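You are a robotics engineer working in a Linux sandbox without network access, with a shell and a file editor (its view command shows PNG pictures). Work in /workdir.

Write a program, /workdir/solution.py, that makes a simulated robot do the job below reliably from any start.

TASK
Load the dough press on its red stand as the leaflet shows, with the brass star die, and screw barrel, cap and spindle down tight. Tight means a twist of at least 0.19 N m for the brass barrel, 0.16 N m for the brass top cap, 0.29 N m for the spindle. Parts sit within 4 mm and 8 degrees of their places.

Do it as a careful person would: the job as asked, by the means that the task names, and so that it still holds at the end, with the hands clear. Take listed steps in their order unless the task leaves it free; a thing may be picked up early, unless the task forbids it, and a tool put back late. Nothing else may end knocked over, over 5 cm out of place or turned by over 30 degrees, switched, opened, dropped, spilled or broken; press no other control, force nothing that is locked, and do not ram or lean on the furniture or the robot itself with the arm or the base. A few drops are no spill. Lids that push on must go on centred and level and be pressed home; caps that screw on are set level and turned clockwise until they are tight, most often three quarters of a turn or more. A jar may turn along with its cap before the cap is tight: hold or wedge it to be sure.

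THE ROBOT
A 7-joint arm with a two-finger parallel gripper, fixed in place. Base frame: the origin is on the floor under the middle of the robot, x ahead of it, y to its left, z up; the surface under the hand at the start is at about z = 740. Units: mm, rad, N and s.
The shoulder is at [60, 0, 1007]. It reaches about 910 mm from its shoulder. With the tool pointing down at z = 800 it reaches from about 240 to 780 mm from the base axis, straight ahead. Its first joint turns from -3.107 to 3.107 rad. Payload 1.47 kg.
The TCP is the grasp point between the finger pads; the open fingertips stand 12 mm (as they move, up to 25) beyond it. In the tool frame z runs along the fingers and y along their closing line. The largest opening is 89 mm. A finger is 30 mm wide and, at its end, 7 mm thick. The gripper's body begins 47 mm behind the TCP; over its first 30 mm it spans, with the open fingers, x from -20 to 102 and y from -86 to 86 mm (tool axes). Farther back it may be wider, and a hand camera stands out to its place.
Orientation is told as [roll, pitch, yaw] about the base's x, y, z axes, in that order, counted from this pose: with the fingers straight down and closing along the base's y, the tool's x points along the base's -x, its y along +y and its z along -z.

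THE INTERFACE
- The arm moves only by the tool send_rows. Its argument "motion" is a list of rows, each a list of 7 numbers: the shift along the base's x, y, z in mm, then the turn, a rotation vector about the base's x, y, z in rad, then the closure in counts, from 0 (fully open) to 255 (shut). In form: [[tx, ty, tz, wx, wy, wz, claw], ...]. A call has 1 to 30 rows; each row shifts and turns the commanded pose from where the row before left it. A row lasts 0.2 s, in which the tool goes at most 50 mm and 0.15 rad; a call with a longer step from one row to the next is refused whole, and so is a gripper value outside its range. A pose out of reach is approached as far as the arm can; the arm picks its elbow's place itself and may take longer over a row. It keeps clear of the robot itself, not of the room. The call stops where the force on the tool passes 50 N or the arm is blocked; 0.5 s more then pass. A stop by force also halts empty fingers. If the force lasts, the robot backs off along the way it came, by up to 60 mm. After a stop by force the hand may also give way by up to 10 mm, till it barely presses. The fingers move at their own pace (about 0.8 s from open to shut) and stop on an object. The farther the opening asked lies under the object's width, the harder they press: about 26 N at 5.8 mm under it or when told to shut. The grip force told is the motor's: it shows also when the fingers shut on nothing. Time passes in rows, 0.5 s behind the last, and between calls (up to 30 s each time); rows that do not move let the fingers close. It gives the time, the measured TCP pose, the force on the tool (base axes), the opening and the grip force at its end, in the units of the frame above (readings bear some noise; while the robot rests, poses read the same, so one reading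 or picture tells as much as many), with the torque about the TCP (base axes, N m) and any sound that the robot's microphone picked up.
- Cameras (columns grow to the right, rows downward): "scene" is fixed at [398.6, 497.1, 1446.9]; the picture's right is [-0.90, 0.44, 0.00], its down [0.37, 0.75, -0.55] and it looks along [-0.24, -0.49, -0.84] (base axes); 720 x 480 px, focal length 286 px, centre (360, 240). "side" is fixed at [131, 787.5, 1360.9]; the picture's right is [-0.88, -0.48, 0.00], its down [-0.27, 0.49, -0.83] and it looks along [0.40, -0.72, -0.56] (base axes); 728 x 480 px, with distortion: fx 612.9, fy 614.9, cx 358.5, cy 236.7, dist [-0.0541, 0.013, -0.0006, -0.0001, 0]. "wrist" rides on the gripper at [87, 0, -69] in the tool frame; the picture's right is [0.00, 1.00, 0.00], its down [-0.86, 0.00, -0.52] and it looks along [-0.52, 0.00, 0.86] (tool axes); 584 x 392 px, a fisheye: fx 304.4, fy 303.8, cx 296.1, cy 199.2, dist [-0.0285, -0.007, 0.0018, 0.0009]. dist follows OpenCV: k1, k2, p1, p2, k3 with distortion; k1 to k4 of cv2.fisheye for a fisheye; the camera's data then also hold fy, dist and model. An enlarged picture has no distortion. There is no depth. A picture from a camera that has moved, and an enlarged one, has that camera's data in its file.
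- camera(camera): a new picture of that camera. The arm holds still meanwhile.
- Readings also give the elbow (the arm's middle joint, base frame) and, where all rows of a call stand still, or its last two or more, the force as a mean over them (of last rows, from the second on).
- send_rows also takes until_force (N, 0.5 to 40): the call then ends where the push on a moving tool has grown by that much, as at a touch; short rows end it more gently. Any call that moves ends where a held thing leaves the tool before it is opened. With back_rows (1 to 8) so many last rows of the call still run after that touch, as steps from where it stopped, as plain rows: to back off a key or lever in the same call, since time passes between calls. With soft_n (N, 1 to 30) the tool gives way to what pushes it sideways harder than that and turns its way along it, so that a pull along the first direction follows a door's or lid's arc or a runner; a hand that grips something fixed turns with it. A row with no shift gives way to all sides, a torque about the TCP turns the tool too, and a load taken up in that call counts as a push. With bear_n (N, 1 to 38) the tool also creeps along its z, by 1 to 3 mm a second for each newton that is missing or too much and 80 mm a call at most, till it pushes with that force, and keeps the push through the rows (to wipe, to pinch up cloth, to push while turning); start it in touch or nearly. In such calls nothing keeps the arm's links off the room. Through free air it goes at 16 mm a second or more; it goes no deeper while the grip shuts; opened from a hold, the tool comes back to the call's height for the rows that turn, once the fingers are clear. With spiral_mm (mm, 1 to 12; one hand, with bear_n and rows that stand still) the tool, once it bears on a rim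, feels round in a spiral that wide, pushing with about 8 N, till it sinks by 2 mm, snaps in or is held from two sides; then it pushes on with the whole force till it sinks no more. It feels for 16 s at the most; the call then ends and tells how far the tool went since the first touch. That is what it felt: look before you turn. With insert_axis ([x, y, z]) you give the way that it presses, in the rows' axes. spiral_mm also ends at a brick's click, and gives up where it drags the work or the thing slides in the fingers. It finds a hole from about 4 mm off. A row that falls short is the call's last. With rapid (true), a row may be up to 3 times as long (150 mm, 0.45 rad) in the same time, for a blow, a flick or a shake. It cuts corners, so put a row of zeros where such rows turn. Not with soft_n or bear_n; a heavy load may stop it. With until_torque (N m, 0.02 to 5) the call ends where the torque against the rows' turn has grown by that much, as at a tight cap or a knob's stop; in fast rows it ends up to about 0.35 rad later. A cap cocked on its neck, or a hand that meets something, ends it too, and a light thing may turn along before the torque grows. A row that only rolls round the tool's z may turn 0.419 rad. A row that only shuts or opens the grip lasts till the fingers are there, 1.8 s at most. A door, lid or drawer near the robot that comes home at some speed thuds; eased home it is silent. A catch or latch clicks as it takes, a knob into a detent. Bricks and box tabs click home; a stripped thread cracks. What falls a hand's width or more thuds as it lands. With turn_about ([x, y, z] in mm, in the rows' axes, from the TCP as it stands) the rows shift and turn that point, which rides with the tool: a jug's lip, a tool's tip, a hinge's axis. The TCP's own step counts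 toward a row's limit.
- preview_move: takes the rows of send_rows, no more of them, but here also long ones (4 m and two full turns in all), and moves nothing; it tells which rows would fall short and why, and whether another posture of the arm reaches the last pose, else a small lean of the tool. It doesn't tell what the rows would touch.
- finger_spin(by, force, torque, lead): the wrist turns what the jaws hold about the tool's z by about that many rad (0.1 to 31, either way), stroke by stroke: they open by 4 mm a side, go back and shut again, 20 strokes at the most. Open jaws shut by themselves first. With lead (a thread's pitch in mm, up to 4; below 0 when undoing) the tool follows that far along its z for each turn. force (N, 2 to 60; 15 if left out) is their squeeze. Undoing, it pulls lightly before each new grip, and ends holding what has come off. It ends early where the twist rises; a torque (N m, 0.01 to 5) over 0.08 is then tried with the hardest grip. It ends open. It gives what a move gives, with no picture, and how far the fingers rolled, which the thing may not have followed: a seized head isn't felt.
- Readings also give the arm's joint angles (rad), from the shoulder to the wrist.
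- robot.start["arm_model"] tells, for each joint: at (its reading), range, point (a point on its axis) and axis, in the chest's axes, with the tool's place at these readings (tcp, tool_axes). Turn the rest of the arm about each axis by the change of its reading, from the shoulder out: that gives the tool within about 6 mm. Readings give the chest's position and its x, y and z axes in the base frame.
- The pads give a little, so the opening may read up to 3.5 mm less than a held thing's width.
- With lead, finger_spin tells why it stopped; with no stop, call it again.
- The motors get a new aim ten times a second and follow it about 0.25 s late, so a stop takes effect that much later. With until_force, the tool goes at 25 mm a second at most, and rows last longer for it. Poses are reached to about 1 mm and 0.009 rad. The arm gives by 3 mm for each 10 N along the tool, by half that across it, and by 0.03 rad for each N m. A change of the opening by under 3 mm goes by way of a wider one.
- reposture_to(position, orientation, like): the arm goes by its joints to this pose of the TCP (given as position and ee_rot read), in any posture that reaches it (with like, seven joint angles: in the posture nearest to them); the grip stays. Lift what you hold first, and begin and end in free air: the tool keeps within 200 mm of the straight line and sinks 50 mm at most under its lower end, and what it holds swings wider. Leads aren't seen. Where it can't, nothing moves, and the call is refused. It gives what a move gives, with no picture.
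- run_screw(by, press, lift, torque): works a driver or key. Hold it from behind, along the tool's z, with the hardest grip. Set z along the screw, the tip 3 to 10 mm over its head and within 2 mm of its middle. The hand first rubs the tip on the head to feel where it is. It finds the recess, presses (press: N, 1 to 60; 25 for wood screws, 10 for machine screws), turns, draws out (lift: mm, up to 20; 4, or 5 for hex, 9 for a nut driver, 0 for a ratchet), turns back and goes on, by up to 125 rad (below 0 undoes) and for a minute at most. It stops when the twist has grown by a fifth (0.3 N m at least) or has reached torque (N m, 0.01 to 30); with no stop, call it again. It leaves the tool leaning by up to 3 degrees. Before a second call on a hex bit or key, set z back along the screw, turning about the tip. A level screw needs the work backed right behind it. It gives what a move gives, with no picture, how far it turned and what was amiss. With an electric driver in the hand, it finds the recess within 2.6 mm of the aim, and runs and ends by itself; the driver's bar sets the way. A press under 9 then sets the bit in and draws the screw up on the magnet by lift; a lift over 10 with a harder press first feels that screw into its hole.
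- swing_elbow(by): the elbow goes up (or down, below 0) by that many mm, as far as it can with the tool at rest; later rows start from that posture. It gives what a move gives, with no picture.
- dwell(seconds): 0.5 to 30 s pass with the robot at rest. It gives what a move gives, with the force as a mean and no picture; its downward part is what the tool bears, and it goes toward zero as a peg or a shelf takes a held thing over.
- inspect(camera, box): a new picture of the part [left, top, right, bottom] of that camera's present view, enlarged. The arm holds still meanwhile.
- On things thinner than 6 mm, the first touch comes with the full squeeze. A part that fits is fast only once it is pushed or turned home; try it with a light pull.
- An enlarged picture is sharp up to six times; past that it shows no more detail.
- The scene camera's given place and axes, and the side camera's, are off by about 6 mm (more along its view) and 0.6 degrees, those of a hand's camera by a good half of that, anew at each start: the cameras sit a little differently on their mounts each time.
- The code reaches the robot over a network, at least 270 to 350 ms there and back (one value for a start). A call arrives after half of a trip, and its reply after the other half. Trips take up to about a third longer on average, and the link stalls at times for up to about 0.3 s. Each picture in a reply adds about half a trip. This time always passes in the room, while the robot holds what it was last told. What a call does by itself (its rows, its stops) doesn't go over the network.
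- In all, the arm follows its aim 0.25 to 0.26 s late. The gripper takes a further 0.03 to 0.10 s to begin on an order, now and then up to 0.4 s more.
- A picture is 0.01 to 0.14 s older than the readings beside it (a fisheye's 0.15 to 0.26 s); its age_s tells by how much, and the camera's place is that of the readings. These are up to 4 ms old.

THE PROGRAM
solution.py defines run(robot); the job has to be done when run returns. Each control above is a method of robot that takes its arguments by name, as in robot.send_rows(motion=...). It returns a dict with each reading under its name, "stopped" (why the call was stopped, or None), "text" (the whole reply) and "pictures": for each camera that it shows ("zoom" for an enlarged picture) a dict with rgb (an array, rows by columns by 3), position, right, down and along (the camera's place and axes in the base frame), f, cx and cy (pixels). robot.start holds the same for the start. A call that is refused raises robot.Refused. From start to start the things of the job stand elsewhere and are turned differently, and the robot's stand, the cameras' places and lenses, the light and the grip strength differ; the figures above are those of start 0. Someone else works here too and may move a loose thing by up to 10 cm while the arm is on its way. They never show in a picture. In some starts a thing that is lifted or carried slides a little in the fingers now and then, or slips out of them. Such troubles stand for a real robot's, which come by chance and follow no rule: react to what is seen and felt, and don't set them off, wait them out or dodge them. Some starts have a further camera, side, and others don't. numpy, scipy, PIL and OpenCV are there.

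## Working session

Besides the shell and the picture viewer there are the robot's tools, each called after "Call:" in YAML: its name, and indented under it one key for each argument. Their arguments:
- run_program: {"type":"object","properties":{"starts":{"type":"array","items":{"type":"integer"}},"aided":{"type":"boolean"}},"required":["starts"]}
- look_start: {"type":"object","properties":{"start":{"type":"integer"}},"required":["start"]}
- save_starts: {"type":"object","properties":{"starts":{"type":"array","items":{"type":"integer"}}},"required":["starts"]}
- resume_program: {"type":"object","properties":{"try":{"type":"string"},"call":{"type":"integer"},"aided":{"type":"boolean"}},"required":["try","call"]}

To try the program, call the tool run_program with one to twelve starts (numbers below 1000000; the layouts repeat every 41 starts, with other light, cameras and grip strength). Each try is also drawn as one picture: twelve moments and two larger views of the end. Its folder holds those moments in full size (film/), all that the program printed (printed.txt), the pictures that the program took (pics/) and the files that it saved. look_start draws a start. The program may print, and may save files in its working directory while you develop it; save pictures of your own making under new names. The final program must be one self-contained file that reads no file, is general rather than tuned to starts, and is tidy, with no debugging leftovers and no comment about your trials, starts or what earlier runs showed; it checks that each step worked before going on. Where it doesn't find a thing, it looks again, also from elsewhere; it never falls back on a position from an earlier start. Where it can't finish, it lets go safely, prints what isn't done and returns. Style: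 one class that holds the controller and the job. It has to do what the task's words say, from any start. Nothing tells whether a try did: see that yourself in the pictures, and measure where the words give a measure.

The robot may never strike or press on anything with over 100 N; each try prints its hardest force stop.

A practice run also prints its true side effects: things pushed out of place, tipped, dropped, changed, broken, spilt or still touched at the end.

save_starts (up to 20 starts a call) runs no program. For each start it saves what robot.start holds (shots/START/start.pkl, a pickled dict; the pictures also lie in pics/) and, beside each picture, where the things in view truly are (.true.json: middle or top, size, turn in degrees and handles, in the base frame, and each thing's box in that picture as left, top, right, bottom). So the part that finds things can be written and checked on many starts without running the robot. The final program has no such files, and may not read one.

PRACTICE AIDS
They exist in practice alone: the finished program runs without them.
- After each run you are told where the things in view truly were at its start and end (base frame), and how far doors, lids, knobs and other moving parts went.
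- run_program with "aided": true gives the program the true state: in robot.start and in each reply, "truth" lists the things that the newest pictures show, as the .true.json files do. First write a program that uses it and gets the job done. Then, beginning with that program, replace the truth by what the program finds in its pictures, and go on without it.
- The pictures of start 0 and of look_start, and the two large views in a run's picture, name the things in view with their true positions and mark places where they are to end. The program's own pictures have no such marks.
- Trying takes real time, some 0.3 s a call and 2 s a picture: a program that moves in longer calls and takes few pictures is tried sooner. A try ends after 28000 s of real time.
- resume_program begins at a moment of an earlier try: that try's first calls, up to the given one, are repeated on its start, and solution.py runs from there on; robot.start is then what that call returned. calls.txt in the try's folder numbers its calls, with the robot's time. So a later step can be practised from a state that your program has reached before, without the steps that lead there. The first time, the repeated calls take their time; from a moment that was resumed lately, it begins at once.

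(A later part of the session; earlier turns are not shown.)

```bash
cd /workdir && ls && cat mk.sh && wc -l src/* && cat src/g_job.py
```

```text
base.py
col.py
dev.py
he1.npy
lst.py
m1.npy
meas.py
mech.py
mech_head.py
mk.sh
mont.py
par.sh
pics
refine.py
runs
sh.sh
shots
solution.py
src
start0
state3.pkl
t.py
t2.py
v
x_spin.py
zm.py
#!/bin/bash
cd /workdir; cat src/[a-g]_*.py > solution.py; cd v; PYTHONPATH=.. python -c "import solution"
  117 src/a_geom.py
  139 src/b_shapes.py
  203 src/c_view.py
  176 src/d_find.py
  109 src/e_hand.py
  174 src/f_plan.py
  556 src/g_job.py
 1474 total
# ---------------------------------------------------------------- the job

class Mishap(Exception):
    """Something didn't work out, and may be tried again."""


class DoughPressJob:
    def __init__(self, robot):
        self.robot, self.state = robot, robot.start
        self.claw = 0.0
        self.mount = np.zeros(6)
        self.stand = self.post = self.wood = self.rough = self.hold = None
        self.loose, self.loaded, self.blocked = {}, {}, []
        self.terrain = self.around = Terrain(SHOULDER)

    # ------------------------------------------------------------ moving

    @property
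    def tool(self):
        axes = Rotation.from_euler("xyz", self.state["ee_rot"]).as_matrix() @ TOOL_DOWN
        return Pose(np.array(self.state["position"], float), axes)

    @property
    def roll(self):
        return self.state["joint angles"][6]

    @property
    def holding(self):
        return self.hold is not None and abs(self.state["opening"] + 1 - self.hold.width) < 4

    def send(self, rows, **options):
        """Runs the rows with the present grip, and tells why they were stopped, if they were."""
        for first in range(0, len(rows), 30):
            motion = [[*map(float, row), self.claw] for row in rows[first:first + 30]]
            self.state = self.robot.send_rows(motion=motion, **options)
            if self.state["stopped"]:
                return self.state["stopped"]
        return None

    def follow(self, poses, step=40.0, rest=2, **options):
        rows, last = [], self.tool
        for pose in poses:
            shift, spin = pose.p - last.p, turn_vector(pose.R @ last.R.T)
            pieces = max(1, int(np.ceil(max(norm(shift) / step, norm(spin) / 0.145))))
            rows += [np.r_[shift, spin] / pieces] * pieces
            last = pose
        return self.send(rows + [np.zeros(6)] * rest, **options)

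    def shift(self, by, step=20.0, **options):
        return self.follow([self.tool.shifted(by)], step, **options)

    def settle(self, goal):
        """Makes up for what the arm is off, by less each time, as each move ends with some scatter."""
        self.follow([goal], 10)
        for share in (1 / 2, 1 / 3):
            miss = np.r_[goal.p - self.tool.p, turn_vector(goal.R @ self.tool.R.T)]
            self.send([share * miss] + [np.zeros(6)] * 2)

    def feel(self, by, step, force):
        """Shifts the tool from where it was told to be till it meets something, and tells whether it did."""
        pieces = int(np.ceil(norm(by) / step))
        return bool(self.send([np.r_[by / pieces, 0, 0, 0]] * pieces + [np.zeros(6)] * 2, until_force=force))

    def travel(self, goal, load=None):
        """Goes to the goal by the lowest way on which the hand and its load clear everything."""
        body = hand_skin(round(self.state["opening"]))
        if load:
            body = np.vstack([body, self.hold.held.at(load.skin)])
        path = sweep(self.tool, goal, 30 if load else 45, self.roll)
        if norm(goal.p - self.tool.p) > 12 or len(path) > 2:
            needs = [max(10 - self.terrain.gap(points, 16), TABLE + 50 - points[:, 2].min(), 0)
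                     for points in (pose.at(body) for pose in path)]
            path = [pose.shifted(UP * need) for pose, need in zip(path, ndimage.maximum_filter1d(needs, 3))]
        stop = self.follow([*path, goal], 30 if load else 48)
        if load and not self.holding:
            raise Mishap(f"the {load.name} slipped out")
        if stop or norm(self.tool.p - goal.p) > 10:
            raise Mishap(f"the arm didn't get there ({stop or 'out of reach'})")

    def grip(self, opening):
        self.claw = float(np.clip(255 * (1 - opening / FULL_OPENING), 0, 255))
        self.send([np.zeros(6)])

    def raise_elbow(self):
        """Lifts the hand over everything on the table and brings the arm into its elbow-up posture."""
        self.shift(UP * max(1110 - self.tool.p[2], 0), 45)
        place = self.tool.p
        angles = Rotation.from_matrix(rolled_axes(place, -1.57) @ TOOL_DOWN).as_euler("xyz")
        self.state = self.robot.reposture_to(position=place.tolist(), orientation=angles.tolist(),
                                             like=[azimuth(place), -0.1, 0.0, 1.8, 0.0, 1.4, -1.57])

    # ------------------------------------------------------------ seeing

    def zoom(self, point, radius, blur=1.2):
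        """An enlarged picture of the hand camera round this point."""
        camera = self.tool @ CAMERA
        lens = Lens({**self.robot.start["pictures"]["wrist"], "position": camera.p,
                     **dict(zip(("right", "down", "along"), camera.R.T))}, self.mount)
        middle, half = lens.project(point), max(radius * lens.scale(point), 25)
        if not lens.shows(middle):
            raise Mishap("the camera doesn't point at the work")
        box = np.r_[np.maximum(middle - half, 0), np.minimum(middle + half, lens.size)]
        reply = self.robot.inspect(camera="wrist", box=[int(edge) for edge in box])
        self.truth = {t['name']: t for t in reply.get('truth', [])}  #DEV
        return View(reply["pictures"]["zoom"], self.mount, blur)

    def views(self, point, radius, stations, floor, blur=1.2):
        """Pictures of the point from those stations (roll, distance, slant, lean) that the arm reaches."""
        views = []
        for roll, distance, slant, lean in stations:
            pose = viewing_pose(point, roll, distance, slant, floor, lean)
            if pose:
                self.travel(pose)
                views.append(self.zoom(point, radius, blur))
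        return views

    def close_views(self, point, radius, slant=0.45, twist=0.0):
        """Two near pictures of the point from either side."""
        near = np.sign(self.roll) or 1
        around = ground_grid(point, 70, 5)
        floor = np.clip(self.terrain.height(around).max() + 20, TABLE + 115, TABLE + 280)
        return self.views(point, radius, [(side * 1.4 + twist, 190, slant, 0) for side in (near, -near)], floor)

    def hidden(self):
        """A test for the points that the fingers, as they stand now, or other things hide from an eye."""
        tool, fingers, terrain = self.tool, hand_boxes(self.state["opening"])[:3], self.around

        def test(points, eye):
            covered = terrain.hides(points, eye)
            if norm(eye - tool.at(CAMERA.p)) < 15:
                sight = points[:, None] + unit(eye - points)[:, None] * np.arange(0.0, 70.0, 3.0)[:, None]
                covered |= in_boxes(fingers, tool.local(sight), 1.0).any(1)
            return covered
        return test

    def map_terrain(self, shape=None):
        """Maps what is known to stand on the table: all of it, and what there is around this part."""
        clouds = [pose.at(other.skin) for other, pose in (self.loose | self.loaded).items() if other is not shape]
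        if self.post:
            clouds.append(self.post.at(POST.skin(3.0)))
        own, foot = [], 120.0
        if shape in self.loose:
            own = [self.loose[shape].at(shape.skin)]
            foot = max(foot, self.stand.local(own[0])[:, 0].max() + 10)
        self.around = Terrain(self.stand.p).adding(self.stand.at(STAND_SKIN), self.stand.at(leaflet_slope(foot)), *clouds)
        self.terrain = self.around.adding(*own)

    def find_stand(self):
        views = [View(picture, blur=0.5) for picture in self.robot.start["pictures"].values()]
        for bearing in (0.0, 0.6, -0.6, 1.2, -1.2, None):
            if any(self.measure_stand(place) for _, place in stand_candidates(views)[:2]):
                return
            if bearing is not None:
                point = SHOULDER * [1, 1, 0] + 520 * heading(bearing) + UP * TABLE
                views = self.views(point, 300, [(roll, 480, 0.4, 0) for roll in (-1.57, 1.57)], TABLE + 300, 0.8)
        raise Mishap("the red stand wasn't found")

    def measure_stand(self, place):
        """Measures the stand's neck from all round, which also shows how the hand camera sits."""
        high = self.views(place, 110, [(roll, 380, 0.4, 0) for roll in (-1.57, 1.57)], TABLE + 300)
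        found = stand_candidates(high)
        if not found or found[0][0] < 0.35:
            return False
        place = found[0][1]
        stations = (2.5, 175, 0.55, 0), (1.2, 210, 0.3, 0.4), (0, 175, 0.55, 0), (-1.2, 175, 0.55, 0.4), (-2.5, 200, 0.3, 0)
        near = self.views(place + UP * NECK.height, 45, stations, TABLE + 140)
        fit = locate_neck(place, high + near, self.mount)
        log('neck', fit.pose.p, fit.support, self.mount)  #DEV
        if len(near) < 3 or fit.support < 0.6:
            self.mount[:] = 0
            return False
        yaws = azimuth(place) + np.radians(np.arange(-90, 90))
        yaw = yaws[np.argmax(sum(plate_scores(view, fit.pose.p, yaws) for view in high))]
        self.stand = Pose(fit.pose.p, turn(UP * yaw))
        self.map_terrain()
        return True

    def search(self, shapes, tiles, twist=0.0):
        """Looks down on the tiles from both sides, notes where these parts lie, and gives the pictures."""
        views = []
        for roll, order in ((twist - 1.57, tiles), (twist + 1.57, tiles[::-1])):
            for tile in order:
                views += self.views(np.r_[tile[:2], TABLE + 12], 170, [(roll, 430, 0.37, 0)], TABLE + 290, 0.8)
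        if self.wood is None:
            self.wood = wood_hue(views)
        known = [self.stand.at(NECK.skin)] + [pose.at(shape.skin) for shape, pose in self.loaded.items()]
        table = ground_grid(np.mean(tiles, axis=0), np.ptp(tiles, axis=0).max() / 2 + 260, 3)
        plate = ground_grid(self.stand.p, 60, 3)
        for shape in shapes:
            spots = [(place, TABLE) for place in colour_spots(shape, views, self.wood, table, TABLE, known)[:8]]
            spots += [(place, PLATE_TOP) for place in colour_spots(shape, views, self.wood, plate, PLATE_TOP, known)[:1]]
            self.loose.pop(shape, None)
            if pose := best_sighting(shape, views, self.wood, spots):
                self.note(shape, pose)
                known.append(pose.at(shape.skin))
        return views

    def note(self, shape, pose):
        self.loose[shape] = pose
        if shape is SPINDLE and shape.in_post(pose):
            self.post = pose

    def survey(self, wide=False):
        """Finds all parts that are still to be loaded, and where the table is bare."""
        if wide:
            tiles = [(x, y) for k, x in enumerate((-230, 0, 230)) for y in (380, 140, -100, -340)[::(-1) ** k]]
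        else:
            tiles = [(x, y) for k, x in enumerate((-130, 130)) for y in (210, -40, -290)[::(-1) ** k]]
        shapes = [shape for shape in (DOUGH, BARREL, CAP, DIE, PISTON, SPINDLE) if shape not in self.loaded]
        views = self.search(shapes, [self.stand.at([x, y, 0]) for x, y in tiles], 0.7 * wide)
        grid = ground_grid(self.stand.p, Terrain.HALF * Terrain.CELL, Terrain.CELL)
        self.rough = roughness(views, grid)

    def examine(self, shape, twist=0.0):
        """Measures the part from near, where it was last seen. Gives those pictures, or None if it isn't there."""
        self.map_terrain(shape)
        last = self.loose[shape]
        place = last.at(shape.mark)
        views = self.close_views(last.at(shape.middle), shape.reach + 22, twist=twist)
        if len(views) < 2:
            return None
        floor = max(last.at(shape.skin)[:, 2].min() - 9, TABLE)
        fit = identify(shape, place, views, floor, self.hidden())
        share = colour_share(shape, fit.pose, views, self.wood, self.hidden())
        log('examine', shape.name, self.err(shape, last), self.err(shape, fit.pose), f'sup {fit.support:.2f} col {share:.2f}')  #DEV
        if fit.support < 0.5 or share < 0.5:
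            return None
        self.note(shape, fit.pose)
        self.map_terrain(shape)
        return views

    def locate(self, shape):
        """Measures the part, looking farther and farther afield if it isn't where it was."""
        for effort in range(4):
            if effort == 1 and shape in self.loose:
                self.search([shape], [self.loose[shape].p])
            elif effort > 1:
                self.survey(wide=effort > 2)
            if shape in self.loose and (views := self.examine(shape, 0.5 * (effort - 2) * (effort > 0))):
                return views
        raise Mishap(f"the {shape.name} wasn't found")

    # ------------------------------------------------------------ picking and placing

    def seat_for(self, step, hold):
        """A tool pose that sets the part on the press. The spindle must then be turned far before it is let go."""
        places = []
        for yaw in np.radians(np.arange(0, 360, 15)):
            place = Pose(self.stand.along(step.seat), turn(UP * yaw))
            room = free_turn(place @ hold.held.inverse(), place.p, 4.5) if step.shape is SPINDLE else 4.5
            if room > 1.7:
                places.append((-room, place))
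        return plan_release(hold, places, self.around, step.fall, self.roll if self.holding else 0.0)

    def bare_spot(self, shape):
        """A patch of bare table within easy reach, for setting a part down."""
        grid = ground_grid(self.stand.p, Terrain.HALF * Terrain.CELL, Terrain.CELL)
        taken = (cv2.blur(self.rough, (5, 5)) > 0.5) | (self.around.height(grid) > TABLE + 2)
        room = ndimage.distance_transform_edt(~taken) * Terrain.CELL
        easy = SHOULDER + 450 * heading(azimuth(self.stand.p))
        cost = np.linalg.norm((grid - easy)[..., :2], axis=2) + 8 * np.maximum(shape.reach + 45 - room, 0)
        return grid[np.unravel_index(cost.argmin(), cost.shape)]

    def rest_for(self, shape, hold, spot, tilt):
        """A tool pose that sets the part down at this tilt, its top towards the robot if it may be."""
        places = []
        for yaw in np.radians(np.arange(0, 360, 15)):
            for pitch in {tilt, -tilt}:
                pose = shape.resting(spot, TABLE, turn(UP * yaw) @ turn([0, pitch, 0]))
                places.append((2 * pose.axis @ heading(azimuth(spot)), pose))
        return plan_release(hold, places, self.around, 0.0, 0.0)

    def fingertip_risk(self, tool, opening):
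        """How likely the fingertips are to meet a low edge, from the pictures and from earlier tries."""
        tips = tool.at(hand_skin(opening))
        tips = tips[tips[:, 2] < TABLE + 14]
        risk = 3 * self.rough[self.terrain.cells(tips)].mean() if len(tips) else 0.0
        for other in self.blocked:
< truncated lines 316-321 >
...  """The best grasp that lets the part go straight onto the press or, failing that, be set down better."""
        shape, pose = step.shape, self.loose[step.shape]
        around = self.around.adding(ground_under(shape, pose))
        spot = self.bare_spot(shape)
        for tilt in (None, *shape.stable):
            leads_on = cache(lambda hold: self.seat_for(step, hold) if tilt is None else self.rest_for(shape, hold, spot, tilt))
            if grasp := plan_grasp(step, pose, around, self.fingertip_risk, leads_on):
                hold, tool, opening = grasp  #DEV
                log('grasp', f'hold {hold.cost:.2f} lean {lean_of(tool):.2f} open {opening} via {tilt} crowd {crowding(around, tool.at(hand_skin(opening)))} risk {self.fingertip_risk(tool, opening):.2f}', np.array(posture(tool)))  #DEV
                return grasp
        raise Mishap(f"the fingers can't get at the {shape.name}")

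    def pick(self, step):
        shape = step.shape
        views = self.locate(shape)
        hold, tool, opening = self.choose_grasp(step)
        seen = self.loose[shape]
        self.grip(opening)
        self.travel(tool.shifted(-tool.axis * hold.standoff(shape)))
        view, hidden = self.zoom(seen.at(shape.middle), shape.reach + 10), self.hidden()
        check = fit_outline(shape, seen, [view], (2.5, 1.5, 0.8), level=True, hidden=hidden)
        fit = fit_outline(shape, seen, views + [view], (1.5, 0.8, 0.5), level=True, hidden=hidden)
        log('pregrasp', self.err(shape, check.pose), f'{check.support:.2f}', self.err(shape, fit.pose), f'{fit.support:.2f}')  #DEV
        if check.support < 0.4 or norm((check.pose.p - seen.p)[:2]) > 3.5:
            raise Mishap(f"the {shape.name} isn't where it was")
        tool = tool.shifted(fit.pose.p - seen.p)
        self.settle(tool.shifted(-tool.axis * hold.standoff(shape)))
        if self.feel(tool.axis * hold.standoff(shape), 4, 4) and (tool.p - self.tool.p) @ tool.axis > 1.2:
            self.blocked.append(tool)
            raise Mishap(f"the fingers met something beside the {shape.name}")
        self.grip(0)
        self.hold = replace(hold, held=hold.held.shifted(self.tool.local(tool.p) * [1, 0, 1]))
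        log('gripped', self.state['opening'], self.tool.p - tool.p, self.state['wrist_force'], np.array(self.state['joint angles']))  #DEV
        if not self.holding:
            self.blocked.append(tool)
            raise Mishap(f"the fingers didn't close on the {shape.name} as they should")
        self.terrain = self.around
        if self.feel(seen.axis * 50 if shape is SPINDLE and shape.in_post(seen) else UP * 15, 5, 14):
            self.let_go(shape)
            raise Mishap(f"the {shape.name} didn't come up")

    def measure_held(self, shape):
        """Sees how the part sits in the fingers, and gives how far its foot is from where it was thought to be."""
        tool, hidden, height = self.tool, self.hidden(), self.hold.height
        thought = tool @ self.hold.held
        view = self.zoom(thought.at(shape.middle), shape.reach + 14)
        pinch, (sideways, closing, _) = thought.along(height), tool.R.T
        ties = [(height, pinch, sideways, 1.0)] + [(h, thought.along(h), closing, 0.7) for h in (0, shape.height)]
        guesses = [thought.turned(closing * pitch, pinch) for pitch in np.arange(-0.6, 0.61, 0.05)]
        guesses = [thought] + search_outline(shape, guesses, [view], 3, range(-12, 3), 3, hidden)
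        fits = [fit_outline(shape, guess, [view], (2, 1.2, 0.8, 0.5), hidden=hidden, ties=ties) for guess in guesses]
        fit = max(fits, key=lambda fit: fit.support - 0.01 * norm(fit.pose.along(height) - pinch)
                  - 0.3 * angle_between(fit.pose.axis, thought.axis))
        log('held', ' '.join(f'{f.support:.2f}' for f in fits), tool.inverse().R @ (fit.pose.along(height) - pinch), f'{np.degrees(angle_between(fit.pose.axis, thought.axis)):.1f}', self.err(shape, fit.pose))  #DEV
        if fit.support < 0.4:
            raise Mishap(f"the {shape.name} can't be made out in the fingers")
        seen = Pose(fit.pose.p, turn(swing(thought.axis, fit.pose.axis)) @ thought.R)
        self.hold = replace(self.hold, held=tool.inverse() @ seen)
        return norm(seen.p - thought.p)

    def carry(self, shape, plan, clearance):
        """Brings the part over the place that plan gives for the present hold, and gives the pose for letting go."""
        for _ in range(4):
            release = plan(self.hold)
            if release is None:
                return None
            place = release @ self.hold.held
            self.travel(release.shifted(UP * clearance(place)), shape)
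            moved = self.measure_held(shape)
            if moved < 3 and plan(self.hold):
                release = place @ self.hold.held.inverse()
                self.settle(release.shifted(UP * clearance(place)))
                return release
        raise Mishap(f"the {shape.name} keeps sliding in the fingers")

    def let_go(self, shape):
        """Opens the fingers and draws them back till they are clear of the part."""
        hold, self.hold = self.hold, None
        self.loose[shape] = self.tool @ hold.held
        self.grip(hold.width + 8)
        self.shift(-self.tool.axis * hold.standoff(shape))
        self.map_terrain(shape)

    def set_down(self, shape):
        """Sets the held part on a bare patch of the table, upright if it can be."""
        spot = self.bare_spot(shape)
        for tilt in shape.stable:
            if self.carry(shape, lambda hold: self.rest_for(shape, hold, spot, tilt), lambda place: 25):
                self.feel(-UP * 29, 2, 4)
                return self.let_go(shape)
        raise Mishap(f"the {shape.name} can't be set down")

    def set_on(self, step):
        """Lowers the held part onto or into the press and lets it go. Tells whether that worked with this hold."""
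        shape = step.shape
        hover = self.around.height(self.stand.p, 26) + 14 + 0.2 * shape.height
        for _ in range(3):
            release = self.carry(shape, lambda hold: self.seat_for(step, hold), lambda place: hover - place.p[2])
            if release is None:
                return False
            above = self.tool
            self.feel(-UP * (above.p[2] - release.p[2] + (0 if step.fall else 4)), 2, 5)
            log('set on', f'short {self.tool.p[2] - release.p[2]:.1f}', (self.tool @ self.hold.held).p - self.stand.p, bool(self.state['stopped']), self.state['wrist_force'], self.state['opening'])  #DEV
            if self.holding and self.tool.p[2] - release.p[2] > (5 if step.fall else 1.8):
                self.send([np.zeros(6)] * 2, bear_n=5, spiral_mm=3, insert_axis=[0, 0, -1])
                log('spiral', f'short {self.tool.p[2] - release.p[2]:.1f}', (self.tool @ self.hold.held).p - self.stand.p, self.state['stopped'])  #DEV
            if not self.holding:
                raise Mishap(f"the {shape.name} slipped out")
            if self.tool.p[2] - release.p[2] < (5 if step.fall else 3) and (shape is not SPINDLE or self.start_thread()):
                self.let_go(shape)
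                return True
            self.shift(UP * (above.p[2] - self.tool.p[2]))
        return False

    # ------------------------------------------------------------ screwing

    def twist(self, angle, sink=PITCH, rate=0.14, **options):
        """Turns the tool clockwise round the press's axis, sinking so much a turn. Tells whether it was stopped."""
        pieces = int(np.ceil(angle / rate))
        row = np.r_[-UP * sink / (2 * np.pi), -UP] * angle / pieces
        return bool(self.send([row] * pieces + [np.zeros(6)] * 3, **options))

    def start_thread(self):
        """Turns the held spindle into the cap, and tries with a light pull whether the thread has taken it."""
        pinch = (self.tool @ self.hold.held).along(self.hold.height)
        angle = free_turn(self.tool, pinch, 4.5)
        self.twist(max(angle, 0.3), sink=0, bear_n=3, insert_axis=[0, 0, -1], turn_about=(pinch - self.tool.p).tolist())
        low = self.tool.p[2]
        self.send([np.r_[UP, 0, 0, 0]] * 4 + [np.zeros(6)] * 3)
        rise = self.tool.p[2] - low
        log('thread', angle, f'rise {rise:.1f}', self.state['mean force'], (self.tool @ self.hold.held).p - self.stand.p)  #DEV
        taken = rise < 1.8 and self.state["mean force"][2] < -2
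        self.send([np.r_[-UP, 0, 0, 0]] * 3)
        return taken

    def wind(self, step):
        """Screws the spindle down by its handle, half a turn at a time. Tells whether it got tight."""
        width = step.grips[0][2]
        for _ in range(16):
            self.grip(0)
            if abs(self.state["opening"] - width) > 4:
                break
            tight = self.twist(max(2.1 - self.roll, 0.1), rate=0.1, until_torque=0.4 * step.torque)
            while tight and self.roll < 2.4:
                self.twist(0.05)
                twist = self.state["wrist_torque"][2]
                log(f'  {self.roll:.2f}:{twist:.2f}', self.state.get('sound', ''), end='')  #DEV
                if twist > step.torque:
                    self.grip(width + 10)
                    return True
            self.grip(width + 10)
            self.send([np.r_[0, 0, 0, -self.tool.axis * np.pi / 8]] * 8 + [np.zeros(6)] * 2)
        self.grip(width + 10)
        return False

    def spin(self, step):
        """Screws the barrel or the cap down. Tells whether it got tight."""
        for _ in range(3):
            self.state = self.robot.finger_spin(by=25, force=20, torque=step.torque, lead=PITCH)
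            self.claw = 255 * (1 - self.state["opening"] / FULL_OPENING)
            log('spin', self.state['fingers rolled'], self.state['stopped'], self.state.get('sound', ''))  #DEV
            if "twist" in (self.state["stopped"] or ""):
                return True
        return False

    def tighten(self, step, pose):
        """Takes the part, which stands on the press in this pose, from above and screws it down."""
        hold = holds_of(step)[0]
        yaw = np.arctan2(pose.R[1, 0], pose.R[0, 0])
        turns = (0, np.pi) if step.shape is SPINDLE else np.arange(0, 6.2, 0.3)
        places = [(0, Pose(np.r_[self.stand.p[:2], pose.p[2]], turn(UP * (yaw + more)))) for more in turns]
        tool = plan_release(hold, places, self.around, 3.0, -1.0)
        if tool is None:
            raise Mishap(f"the hand can't get over the {step.shape.name}")
        standoff = hold.standoff(step.shape)
        self.grip(hold.width + 12)
        self.travel(tool.shifted(UP * standoff))
        self.settle(tool.shifted(UP * standoff))
        tight = not self.feel(-UP * standoff, 4, 4) and (self.wind if step.shape is SPINDLE else self.spin)(step)
        self.shift(UP * standoff)
        return tight

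    # ------------------------------------------------------------ the steps

    def on_press(self, step):
        """The part's pose, if the pictures show it standing upright on the press's axis."""
        shape = step.shape
        self.map_terrain(shape)
        home = upright(self.stand.along(step.home))
        guesses = [home.turned(UP * yaw, home.p) for yaw in (np.arange(0, np.pi, 0.1) if shape is SPINDLE else [0])]
        for twist in (0.0, -0.8):
            views = self.close_views(home.along(shape.height), shape.radius + 16, 0.25 if step.fall else 0.45, twist)
            if len(views) < 2:
                continue
            hidden = self.hidden()
            rises = range(-4, round(step.seat - step.home) + 6)
            fits = [fit_outline(shape, guess, views, hidden=hidden) for guess in search_outline(shape, guesses, views, 3, rises, 2, hidden)]
            fit = max(fits, key=lambda fit: fit.support)
            share = colour_share(shape, fit.pose, views, self.wood, hidden)
            off = fit.pose.at(shape.middle) - home.at(shape.middle)
            log('on press', shape.name, off, f'tilt {np.degrees(fit.pose.tilt):.1f} sup {fit.support:.2f} col {share:.2f}', self.err(shape, fit.pose))  #DEV
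            if (fit.support > 0.5 and share > 0.4 and fit.pose.tilt < (0.2 if step.fall else 0.07)
                    and norm(off[:2]) < (4.5 if step.fall else 2.5) and -4.5 < off[2] < step.seat - step.home + 3.5):
                self.loose[shape] = fit.pose
                return fit.pose
        return None

    def advance(self, step):
        """Does the next thing that this part needs, and tells whether it is now loaded."""
        shape = step.shape
        if self.holding:
            self.set_down(shape)
        near = shape in self.loose and norm((self.loose[shape].at(shape.middle) - self.stand.p)[:2]) < 25
        if not (near and (pose := self.on_press(step))):
            self.pick(step)
            self.set_on(step)
            return False
        if not step.torque:
            return True
        if not self.tighten(step, pose):
            raise Mishap(f"the {shape.name} didn't get tight")
        pose = self.on_press(step)
        if pose is None or pose.p[2] > self.stand.p[2] + step.home + 3.5:
            raise Mishap(f"the {shape.name} isn't screwed home")
        return True

    def load(self, step):
        shape = step.shape
        self.blocked = []
        for _ in range(12):
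            try:
                if self.advance(step):
                    self.loaded[shape] = self.loose.pop(shape)
                    return
            except Mishap as mishap:
                print(f"Trying again: {mishap}.")
                log('MISHAP', mishap, self.state['t'])  #DEV
                self.recover(shape)
        raise Mishap(f"the {shape.name} couldn't be loaded")

    def recover(self, shape):
        """Draws the hand back and, if the part has left it, notes where that part has likely come down."""
        if self.hold and not self.holding:
            place = (self.tool @ self.hold.held).at(shape.mark)
            self.loose[shape] = shape.resting(place, self.around.height(place), np.eye(3))
            self.hold = None
            self.grip(max(self.state["opening"] + 12, 40))
        self.shift(-self.tool.axis * 40)

    def run(self):
        self.raise_elbow()
        self.find_stand()
        import pickle; pickle.dump((self.mount, self.stand.p, self.stand.R), open('state.pkl', 'wb'))  #DEV
        self.survey()
        for step in STEPS:
            self.load(step)
        self.shift(UP * 40)
        print("The press is loaded and screwed tight.")

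    def err(self, shape, pose):  #DEV
        t = self.truth.get(shape.name)  #DEV
        pts = pose.at(shape.skin)  #DEV
        return f"[{' '.join(f'{v:.1f}' for v in pose.at(shape.middle) - t['centre'])} t{np.degrees(pose.tilt):.0f}/{t['tilt']}]" if t else f'{pose.at(shape.middle).round()} t{np.degrees(pose.tilt):.0f}'  #DEV


LOG = open('log.txt', 'w')  #DEV
def log(*a, **k):  #DEV
    print(*a, **k, file=LOG, flush=True)  #DEV


def run(robot):
    np.set_printoptions(suppress=True, precision=2, linewidth=200)  #DEV
    DoughPressJob(robot).run()
```

```bash
cd /workdir && cat src/a_geom.py src/b_shapes.py src/c_view.py
```

```text
"""Loads the dough press: die, barrel, dough, piston, cap and spindle, in the leaflet's order.

Parts are found by colour in the hand camera's pictures and then measured by fitting their
outlines to the edges in close views. Units are mm, rad, N and N m, in the base frame.
"""
from dataclasses import dataclass, replace
from functools import cache
from heapq import heappop, heappush
from itertools import count

import cv2
import numpy as np
from scipy import ndimage
from scipy.optimize import least_squares
from scipy.spatial.transform import Rotation

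UP = np.array([0.0, 0.0, 1.0])
TOOL_DOWN = np.diag([-1.0, 1.0, -1.0])
TABLE = 740.0


# ---------------------------------------------------------------- geometry

def norm(v):
    return float(np.linalg.norm(v))


def unit(v):
    v = np.asarray(v, float)
    return v / np.maximum(np.linalg.norm(v, axis=-1, keepdims=True), 1e-9)


def wrap(angle):
    return (angle + np.pi) % (2 * np.pi) - np.pi


def turn(vector):
    return Rotation.from_rotvec(vector).as_matrix()


def turn_vector(matrix):
    return Rotation.from_matrix(matrix).as_rotvec()


def heading(angle):
    return np.array([np.cos(angle), np.sin(angle), 0.0])


def angle_between(a, b):
    return float(np.arctan2(norm(np.cross(a, b)), np.dot(a, b)))


def swing(a, b):
    """The shortest turn that takes direction a to direction b, as a rotation vector."""
    axis = np.cross(a, b)
    if norm(axis) < 1e-9:
        axis = np.cross(a, [0.6, 0.8, 0.0])
    return unit(axis) * angle_between(a, b)


def ground_grid(centre, half, cell):
    steps = np.arange(-half, half + 1e-6, cell)
    return np.dstack([*np.meshgrid(centre[0] + steps, centre[1] + steps, indexing="ij"), np.zeros((len(steps),) * 2)])


def tool_axes(yaw, back=UP):
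    """The tool's axes at this yaw, with its back leaning towards the given direction."""
    return turn(swing(UP, unit(back))) @ turn(UP * yaw) @ TOOL_DOWN


def yaw_and_lean(axes):
    lean = swing(UP, -axes[:, 2])
    level = turn(-lean) @ axes @ TOOL_DOWN
    return float(np.arctan2(level[1, 0], level[0, 0])), lean


@dataclass
class Pose:
    """A place and a set of axes. A part's place is the middle of its foot, its z its own axis."""
    p: np.ndarray
    R: np.ndarray

    @property
    def axis(self):
        return self.R[:, 2]

    @property
    def tilt(self):
        return angle_between(self.axis, UP)

    def at(self, local):
        return self.p + np.asarray(local, float) @ self.R.T

    def along(self, height):
        return self.p + self.axis * height

    def local(self, points):
        return (np.asarray(points, float) - self.p) @ self.R

    def shifted(self, shift):
        return Pose(self.p + shift, self.R)

    def turned(self, vector, about):
        rotation = turn(vector)
        return Pose(about + rotation @ (self.p - about), rotation @ self.R)

    def inverse(self):
        return Pose(-self.p @ self.R, self.R.T)

    def __matmul__(self, other):
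        return Pose(self.at(other.p), self.R @ other.R)


def upright(place):
    return Pose(np.array(place, float), np.eye(3))


# ---------------------------------------------------------------- the parts' shapes

class Turned:
    """A body of revolution: its section, the circles that show as edges and its plain walls.

    A circle that is listed several times counts that much more in a fit.
    """
    CELL = 0.25

    def __init__(self, section, rings, walls, place=None):
        self.rings, self.walls = rings, walls
        self.place = place or upright([0, 0, 0])
        self.section = np.array(section, float)
        self.low = self.section[:, 1].min() - 1
        size = (self.section.max(0) - [0, self.low]) / self.CELL + 8
        solid = np.zeros((int(size[1]), int(size[0])), np.uint8)
        cv2.fillPoly(solid, [np.round((self.section - [0, self.low]) / self.CELL).astype(np.int32)], 1)
        self.solid = cv2.erode(solid, np.ones((5, 5), np.uint8)) > 0

    def holds(self, points):
        q = self.place.local(points)
        row = np.clip((q[..., 2] - self.low) / self.CELL, 0, self.solid.shape[0] - 1).astype(int)
        col = np.clip(np.hypot(q[..., 0], q[..., 1]) / self.CELL, 0, self.solid.shape[1] - 1).astype(int)
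        return self.solid[row, col]

    def edges(self, eye, spacing):
        """Points on the rings and on the walls' outlines as seen from eye, and their tangents."""
        eye = self.place.local(eye)
        points, tangents = [], []
        for radius, height in self.rings:
            a = np.linspace(0, 2 * np.pi, max(int(2 * np.pi * radius / spacing), 8), endpoint=False)
            points.append(np.c_[radius * np.cos(a), radius * np.sin(a), np.full(len(a), height)])
            tangents.append(np.c_[-np.sin(a), np.cos(a), np.zeros(len(a))])
        away = np.hypot(eye[0], eye[1])
        for radius, low, high in self.walls:
            if away > 2 * radius:
                seen = (high - low) * away / norm(eye)
                heights = np.linspace(low, high, int(seen / spacing) + 3)[1:-1]
                for side in (-1, 1):
                    foot = radius * heading(np.arctan2(eye[1], eye[0]) + side * np.arccos(radius / away))
                    points.append(foot + np.outer(heights, UP))
                    tangents.append(np.tile(UP, (len(heights), 1)))
        return self.place.at(np.vstack(points)), np.vstack(tangents) @ self.place.R.T

    def skin(self, spacing):
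        """Points all over the surface."""
        points = []
        for a, b in zip(self.section, np.roll(self.section, -1, 0)):
            for radius, height in np.linspace(a, b, int(norm(b - a) / spacing) + 1, endpoint=False):
                if radius > 0:
                    angles = np.linspace(0, 2 * np.pi, int(2 * np.pi * radius / spacing) + 4, endpoint=False)
                    points += [radius * heading(angle) + UP * height for angle in angles]
        return self.place.at(points)


class Shape:
    """A part, made of bodies of revolution. The last one has the colour, and its middle is the mark.

    stable are the tilts at which the part lies still on a plain table, askew those on an edge.
    """
    SIGHT = np.r_[np.arange(1.0, 12.0), np.arange(12.0, 100.0, 2.5)]

    def __init__(self, name, *bodies, colour="gold", stable=(), askew=()):
        self.name, self.bodies, self.colour, self.stable, self.askew = name, bodies, colour, stable, askew
        self.skin = np.vstack([body.skin(4.0) for body in bodies])
        self.height = self.skin[:, 2].max()
        self.radius = np.hypot(self.skin[:, 0], self.skin[:, 1]).max()
        self.middle = UP * self.height / 2
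        self.reach = np.linalg.norm(self.skin - self.middle, axis=1).max()
        self.coloured = bodies[-1].skin(4.0)
        self.mark = (self.coloured.min(0) + self.coloured.max(0)) / 2

    def resting(self, place, floor, axes):
        """The pose with these axes that has its mark over place and its lowest point on floor."""
        foot = place - axes @ self.mark
        return Pose(np.r_[foot[:2], floor - (self.skin @ axes[2]).min()], axes)

    def resting_poses(self, place, floor):
        """The ways it may lie at this place: upright, askew on an edge, or fallen over."""
        poses = []
        for tilt in self.stable + self.askew:
            ways = int(np.ceil(2 * np.pi * np.sin(tilt) * self.reach / 7 + 1e-6)) if len(self.bodies) == 1 else 32
            for angle in np.arange(ways) * 2 * np.pi / ways:
                poses.append(self.resting(place, floor, turn(UP * angle) @ turn([0, tilt, 0])))
        return poses

    def outline(self, pose, eye, spacing):
        """The edge points that the part itself doesn't hide from eye, in its own frame."""
        eye = pose.local(eye)
        points, tangents = map(np.vstack, zip(*(body.edges(eye, spacing) for body in self.bodies)))
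        sight = points[:, None] + unit(eye - points)[:, None] * self.SIGHT[:, None]
        seen = ~np.any([body.holds(sight).any(1) for body in self.bodies], axis=0)
        return points[seen], tangents[seen]


class Spindle(Shape):
    @staticmethod
    def in_post(pose):
        return pose.tilt < 0.3 and pose.p[2] < TABLE + 25

    def outline(self, pose, eye, spacing):
        points, tangents = super().outline(pose, eye, spacing)
        seen = points[:, 2] > (42 if self.in_post(pose) else -1)
        return points[seen], tangents[seen]


NECK = Shape("neck", Turned(
    [(19, -8), (25.2, -8), (25.2, 11.3), (24.55, 12), (19.9, 12), (19, 11.1)],
    rings=[(24.55, 12), (19.9, 12)], walls=[]))
DIE = Shape("brass star die", Turned(
    [(0, 0), (18, 0), (18, 4), (23.5, 4), (23.5, 11.4), (22.9, 12), (0, 12)],
    rings=[(23.2, 12), (23.6, 4.3), (18, 0)], walls=[(23.5, 4, 12)]),
    stable=(0, 1.57, np.pi), askew=(0.22, 0.45))
BARREL = Shape("brass barrel", Turned(
    [(25.7, 0), (29.3, 0), (29.3, 21), (25, 25), (25, 94), (22, 94), (22, 18), (25.7, 18)],
    rings=[(24.2, 94), (21.8, 94), (25.3, 82.3), (25.3, 25.2), (29.5, 0.5)], walls=[(25, 26, 92), (29.6, 0, 20)]),
    stable=(0, 1.63, np.pi), askew=(0.12, 0.25))
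DOUGH = Shape("dough roll", Turned(
    [(0, 0), (15.5, 0), (19, 4), (19, 44), (15.5, 48), (0, 48)],
    rings=[(15.4, 48), (18.7, 43.8), (18.8, 4)], walls=[(18.9, 4, 44)]),
    colour="yellow", stable=(0, 1.57), askew=(0.25,))
PISTON = Shape("white piston", Turned(
    [(0, 0), (20.5, 0), (20.5, 12), (8, 12), (8, 26), (0, 26)],
    rings=[(20.1, 12), (20.1, 0.5), (7.7, 25.7)], walls=[(20.4, 0, 12), (8, 12, 26)]),
    colour="white", stable=(0, 1.57, 2.3), askew=(0.22, 0.45, np.pi))
CAP = Shape("brass top cap", Turned(
    [(25.6, 0), (28.8, 0), (28.8, 17), (11, 17), (11, 25), (6.3, 25), (6.3, 12), (25.6, 12)],
    rings=[(28.2, 17), (28.9, 0.5), (11.1, 25.1), (7.3, 25.2), (11.8, 17)], walls=[(29.2, 0, 17)]),
    stable=(0, 1.57, np.pi), askew=(0.17, 0.34, 2.72))
POST = Turned([(0, 0), (18, 0), (18, 40), (0, 40)], rings=[], walls=[])
SPINDLE = Spindle("spindle", Turned(
    [(0, 0), (4.8, 0), (5.8, 1.5), (5.8, 74), (9, 74), (9, 92), (0, 92)],
    rings=[(8.5, 91.5), (9.1, 74.1)] + 4 * [(5.6, 1)], walls=[(5.85, 3, 73)]), Turned(
    [(0, -32), (7, -32), (8, -31), (8, 31), (7, 32), (0, 32)],
    rings=[(7.1, -31.5), (7.1, 31.5)], walls=[(7.9, -31, -9), (7.9, 9, 31)],
    place=Pose(UP * 83, turn([np.pi / 2, 0, 0]))),
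    colour="dark", stable=(1.53,), askew=(0,))


# ---------------------------------------------------------------- pictures

MOUNT_SPREAD = np.array([4.0, 4.0, 4.0, 0.007, 0.007, 0.007])


class Lens:
    """A camera's place and optics. mount is the hand camera's measured offset, kept up to date."""

    def __init__(self, picture, mount=None):
        self.given = Pose(np.array(picture["position"], float),
                          np.array([picture[key] for key in ("right", "down", "along")], float).T)
        self.mount = np.zeros(6) if mount is None else mount
        self.focal = np.array([picture["f"], picture.get("fy", picture["f"])], float)
        self.centre = np.array([picture["cx"], picture["cy"]], float)
        self.model, self.dist = picture.get("model"), picture.get("dist")
        self.size = np.array(picture["rgb"].shape[1::-1])

    @property
    def pose(self):
        return self.given @ Pose(self.mount[:3], turn(self.mount[3:]))

    def pixel(self, local):
        x, y, z = np.moveaxis(local, -1, 0)
        k = self.dist
        if self.model == "fisheye":
            off = np.hypot(x, y) + 1e-9
            t = np.arctan2(off, z)
            scale = t * (1 + k[0] * t ** 2 + k[1] * t ** 4 + k[2] * t ** 6 + k[3] * t ** 8) / off
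            scale = np.where(t < 1.3, scale, 1e3 / off)
        else:
            scale = 1 / np.maximum(z, 1e-3)
            if self.model:
                r2 = np.minimum((x * x + y * y) * scale ** 2, 2.0)
                scale = scale * (1 + k[0] * r2 + k[1] * r2 ** 2)
        return self.centre + self.focal * np.stack([x * scale, y * scale], -1)

    def project(self, points):
        return self.pixel(self.pose.local(points))

    def shows(self, pixels, margin=2):
        return np.all((pixels >= margin) & (pixels <= self.size - 1 - margin), axis=-1)

    def scale(self, point):
        """Pixels to the mm at this point."""
        probe = point + unit(np.cross(point - self.given.p, self.given.R[:, 1]))
        return norm(self.project(probe) - self.project(point))


def sample(image, pixels):
    """The image at these pixels, which come as rows by columns by 2."""
    pixels = np.clip(pixels, -9, 9999).astype(np.float32)
    return cv2.remap(image, pixels[..., 0], pixels[..., 1], cv2.INTER_LINEAR, borderMode=cv2.BORDER_REPLICATE)


class View(Lens):
    """A picture, with its edges worked out so that a change of colour counts more than a shadow."""
    BINS = 8

    def __init__(self, picture, mount=None, blur=1.2):
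        super().__init__(picture, mount)
        self.rgb = cv2.GaussianBlur(picture["rgb"].astype(np.float32), (0, 0), blur)
        red, green, blue = np.moveaxis(np.log(self.rgb + 20), -1, 0)
        self.light, self.hue = (red + green + blue) / 3, np.dstack([red - green, green - blue])
        self.tone = np.dstack([self.light, (red + green) / 2 - blue, 1.5 * (red - green)])
        self.maps = {}

    def edge_maps(self, step, slack=2):
        """For each direction, how surely an edge runs that way nearby, in every step-th pixel."""
        if step not in self.maps:
            tone = self.tone if step == 1 else cv2.GaussianBlur(self.tone, (0, 0), 0.4 * step)[::step, ::step]
            gx, gy = (cv2.Sobel(tone, cv2.CV_32F, *order) / 8 for order in ((1, 0), (0, 1)))
            xx, xy, yy = (gx * gx).sum(2), (gx * gy).sum(2), (gy * gy).sum(2)
            strength = np.sqrt(np.hypot(xx - yy, 2 * xy))
            direction = np.arctan2(2 * xy, xx - yy) / 2
            rows, cols = np.indices(strength.shape)
            here, across = np.dstack([cols, rows]), np.dstack([np.cos(direction), np.sin(direction)])
            crest = (strength >= sample(strength, here + across)) & (strength >= sample(strength, here - across))
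            sure = np.clip((strength - 0.01) / 0.04, 0, 1) * crest
            maps = []
            for k in range(self.BINS):
                own = (sure * np.clip(1.6 - np.abs(wrap(2 * direction - 2 * np.pi * k / self.BINS)) / 0.7, 0, 1))
                own = own.astype(np.float32)
                spread = own.copy()
                for grown in range(1, slack + 1):
                    kernel = cv2.getStructuringElement(cv2.MORPH_ELLIPSE, (2 * grown + 1,) * 2)
                    spread = np.maximum(spread, cv2.dilate(own, kernel) * (1 - 0.5 * (grown / (slack + 0.5)) ** 2))
                maps.append(spread)
            self.maps[step] = np.array(maps)
        return self.maps[step]

    def outline(self, shape, pose, spacing, hidden=None):
        """The shape's edge points in this view: in its own frame, in pixels, and their normals."""
        points, tangents = shape.outline(pose, self.pose.p, spacing)
        keep = self.shows(self.project(pose.at(points)))
        if hidden:
            keep &= ~hidden(pose.at(points), self.pose.p)
        points, tangents = points[keep], tangents[keep]
        pixels = self.project(pose.at(points))
        run = unit(self.project(pose.at(points + 0.2 * tangents)) - pixels)
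        return points, pixels, np.c_[run[:, 1], -run[:, 0]]

    def nearest_edges(self, pixels, normals, reach):
        """How far along each normal the likeliest edge lies, and how sure that edge is."""
        steps = np.arange(-np.ceil(reach) - 1, np.ceil(reach) + 1.1, 0.5)
        line = pixels[:, None] + normals[:, None] * steps[:, None]
        beside = 1.5 * normals[:, None, ::-1] * [1, -1]
        before, on, after = (sample(self.tone, line + side * beside) for side in (-1, 0, 1))
        slope = np.linalg.norm(np.gradient(before + on + after, axis=1), axis=2) * 2 / 3
        drift = np.linalg.norm(after - before, axis=2) / 3
        inner = slope[:, 1:-1]
        crest = (inner >= slope[:, :-2]) & (inner > slope[:, 2:]) & (inner > 1.8 * drift[:, 1:-1])
        merit = crest * inner / (inner + 0.04) * np.exp(-(steps[1:-1] / reach) ** 2)
        rows, best = np.arange(len(pixels)), merit.argmax(1) + 1
        left, top, right = (slope[rows, best + k] for k in (-1, 0, 1))
        offset = steps[best] + 0.25 * np.clip((right - left) / np.maximum(2 * top - left - right, 1e-9), -1, 1)
        sure = np.clip((top - 0.006) / 0.014, 0, 1) * crest[rows, best - 1]
        return offset, sure


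@dataclass
class Fit:
    """A measured pose, with the share of its outline that the pictures bear out, and that outline's length."""
    pose: Pose
    support: float = 0.0
    length: float = 0.0

    @property
    def merit(self):
        return (self.support - 0.25) * np.sqrt(self.length)


def fit_outline(shape, pose, views, reaches=(3, 2, 1.2, 0.8, 0.5), level=False, hidden=None, ties=(), mount=None):
    """Moves the pose till the shape's outline lies on the edges in all views.

    With level, the shape's axis stays as it is. Ties (height on the axis, place, direction, play) keep a
    point of the shape near a place in one direction. With mount, the hand camera's offset is fitted too.
    """
    spread = np.r_[[30.0] * 3, [1e-5 if level else 0.5] * 2, 0.5, MOUNT_SPREAD]
    unknowns = 6 if mount is None else 12
    for reach in reaches:
        rows, misses, weights, limits, agreed, lengths = [], [], [], [], [], []
        centre = pose.at(shape.middle)
        for view in views:
            scale = view.scale(centre)
            points, pixels, normals = view.outline(shape, pose, 1.5, hidden)
            if len(points) < 8:
                return Fit(pose)
            offset, sure = view.nearest_edges(pixels, normals, max(reach * scale, 2.0))
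            camera, world = view.pose, pose.at(points)
            local = camera.local(world)
            pull = np.stack([((view.pixel(local + d) - pixels) * normals).sum(1) for d in np.eye(3) * 0.05], 1) * 20
            push = pull @ camera.R.T
            rows.append(np.c_[push, np.cross(world - centre, push), -pull, -np.cross(local, pull)][:, :unknowns])
            misses.append(offset)
            weights.append(sure)
            limits.append(np.full(len(offset), max(0.4 * reach * scale, 0.7)))
            agreed.append(np.mean(sure * (np.abs(offset) < max(0.5 * scale, 1.4))))
            lengths.append(1.5 * len(points))
        for height, place, direction, play in ties:
            rows.append(np.r_[direction, np.cross(pose.along(height) - centre, direction)][None] / play)
            misses.append([(place - pose.along(height)) @ direction / play])
            weights.append([25.0])
            limits.append([4.0])
        jacobian, miss, weight, limit = np.vstack(rows), *map(np.concatenate, (misses, weights, limits))
        prior = np.zeros(unknowns) if mount is None else np.r_[np.zeros(6), -mount]
        stiffness = np.diag(25 / spread[:unknowns] ** 2)
        change = np.zeros(unknowns)
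        for _ in range(4):
            trust = weight / (1 + ((miss - jacobian @ change) / limit) ** 2)
            weighted = jacobian.T * trust
            change = np.linalg.solve(weighted @ jacobian + stiffness, weighted @ miss + stiffness @ prior)
        rotation = turn(change[3:6])
        pose = Pose(centre + change[:3] + rotation @ (pose.p - centre), rotation @ pose.R)
        if mount is not None:
            mount += change[6:]
    return Fit(pose, float(np.mean(sorted(agreed)[len(views) // 3:])), float(np.mean(lengths)))


def search_outline(shape, guesses, views, span, rises=(0,), keep=3, hidden=None):
    """Slides each guessed pose sideways by up to span and up by rises; gives the best matching poses."""
    shifts = np.vstack([ground_grid([0, 0], span, 1) + UP * rise for rise in rises])
    centre = np.mean([guess.at(shape.middle) for guess in guesses], axis=0)
    scores = np.zeros((len(guesses), *shifts.shape[:2]), np.float32)
    for view in views:
        scale = view.scale(centre)
        step = max(1, int(round(0.8 * scale)))
        slides = (view.project(centre + shifts) - view.project(centre)) / step
        half = int(np.abs(slides).max()) + 1
        maps = np.pad(view.edge_maps(step), ((0, 0), (2 * half,) * 2, (2 * half,) * 2))
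        for score, guess in zip(scores, guesses):
            _, pixels, normals = view.outline(shape, guess, 3.5, hidden)
            bins = np.round(np.arctan2(normals[:, 1], normals[:, 0]) * view.BINS / np.pi).astype(int) % view.BINS
            corners = np.round(np.clip(pixels, -1e4, 1e4) / step).astype(int) + half
            votes = np.zeros((2 * half + 1,) * 2, np.float32)
            for (col, row), k in zip(corners, bins):
                patch = maps[k, max(row, 0):row + 2 * half + 1, max(col, 0):col + 2 * half + 1]
                if patch.shape == votes.shape:
                    votes += patch
            score += (sample(votes, slides + half) - 0.2 * len(bins)) / np.sqrt(len(bins) + 1)
    scores = scores.reshape(len(guesses), -1)
    return [guesses[k].shifted(shifts.reshape(-1, 3)[scores[k].argmax()]) for k in np.argsort(-scores.max(1))[:keep]]
```

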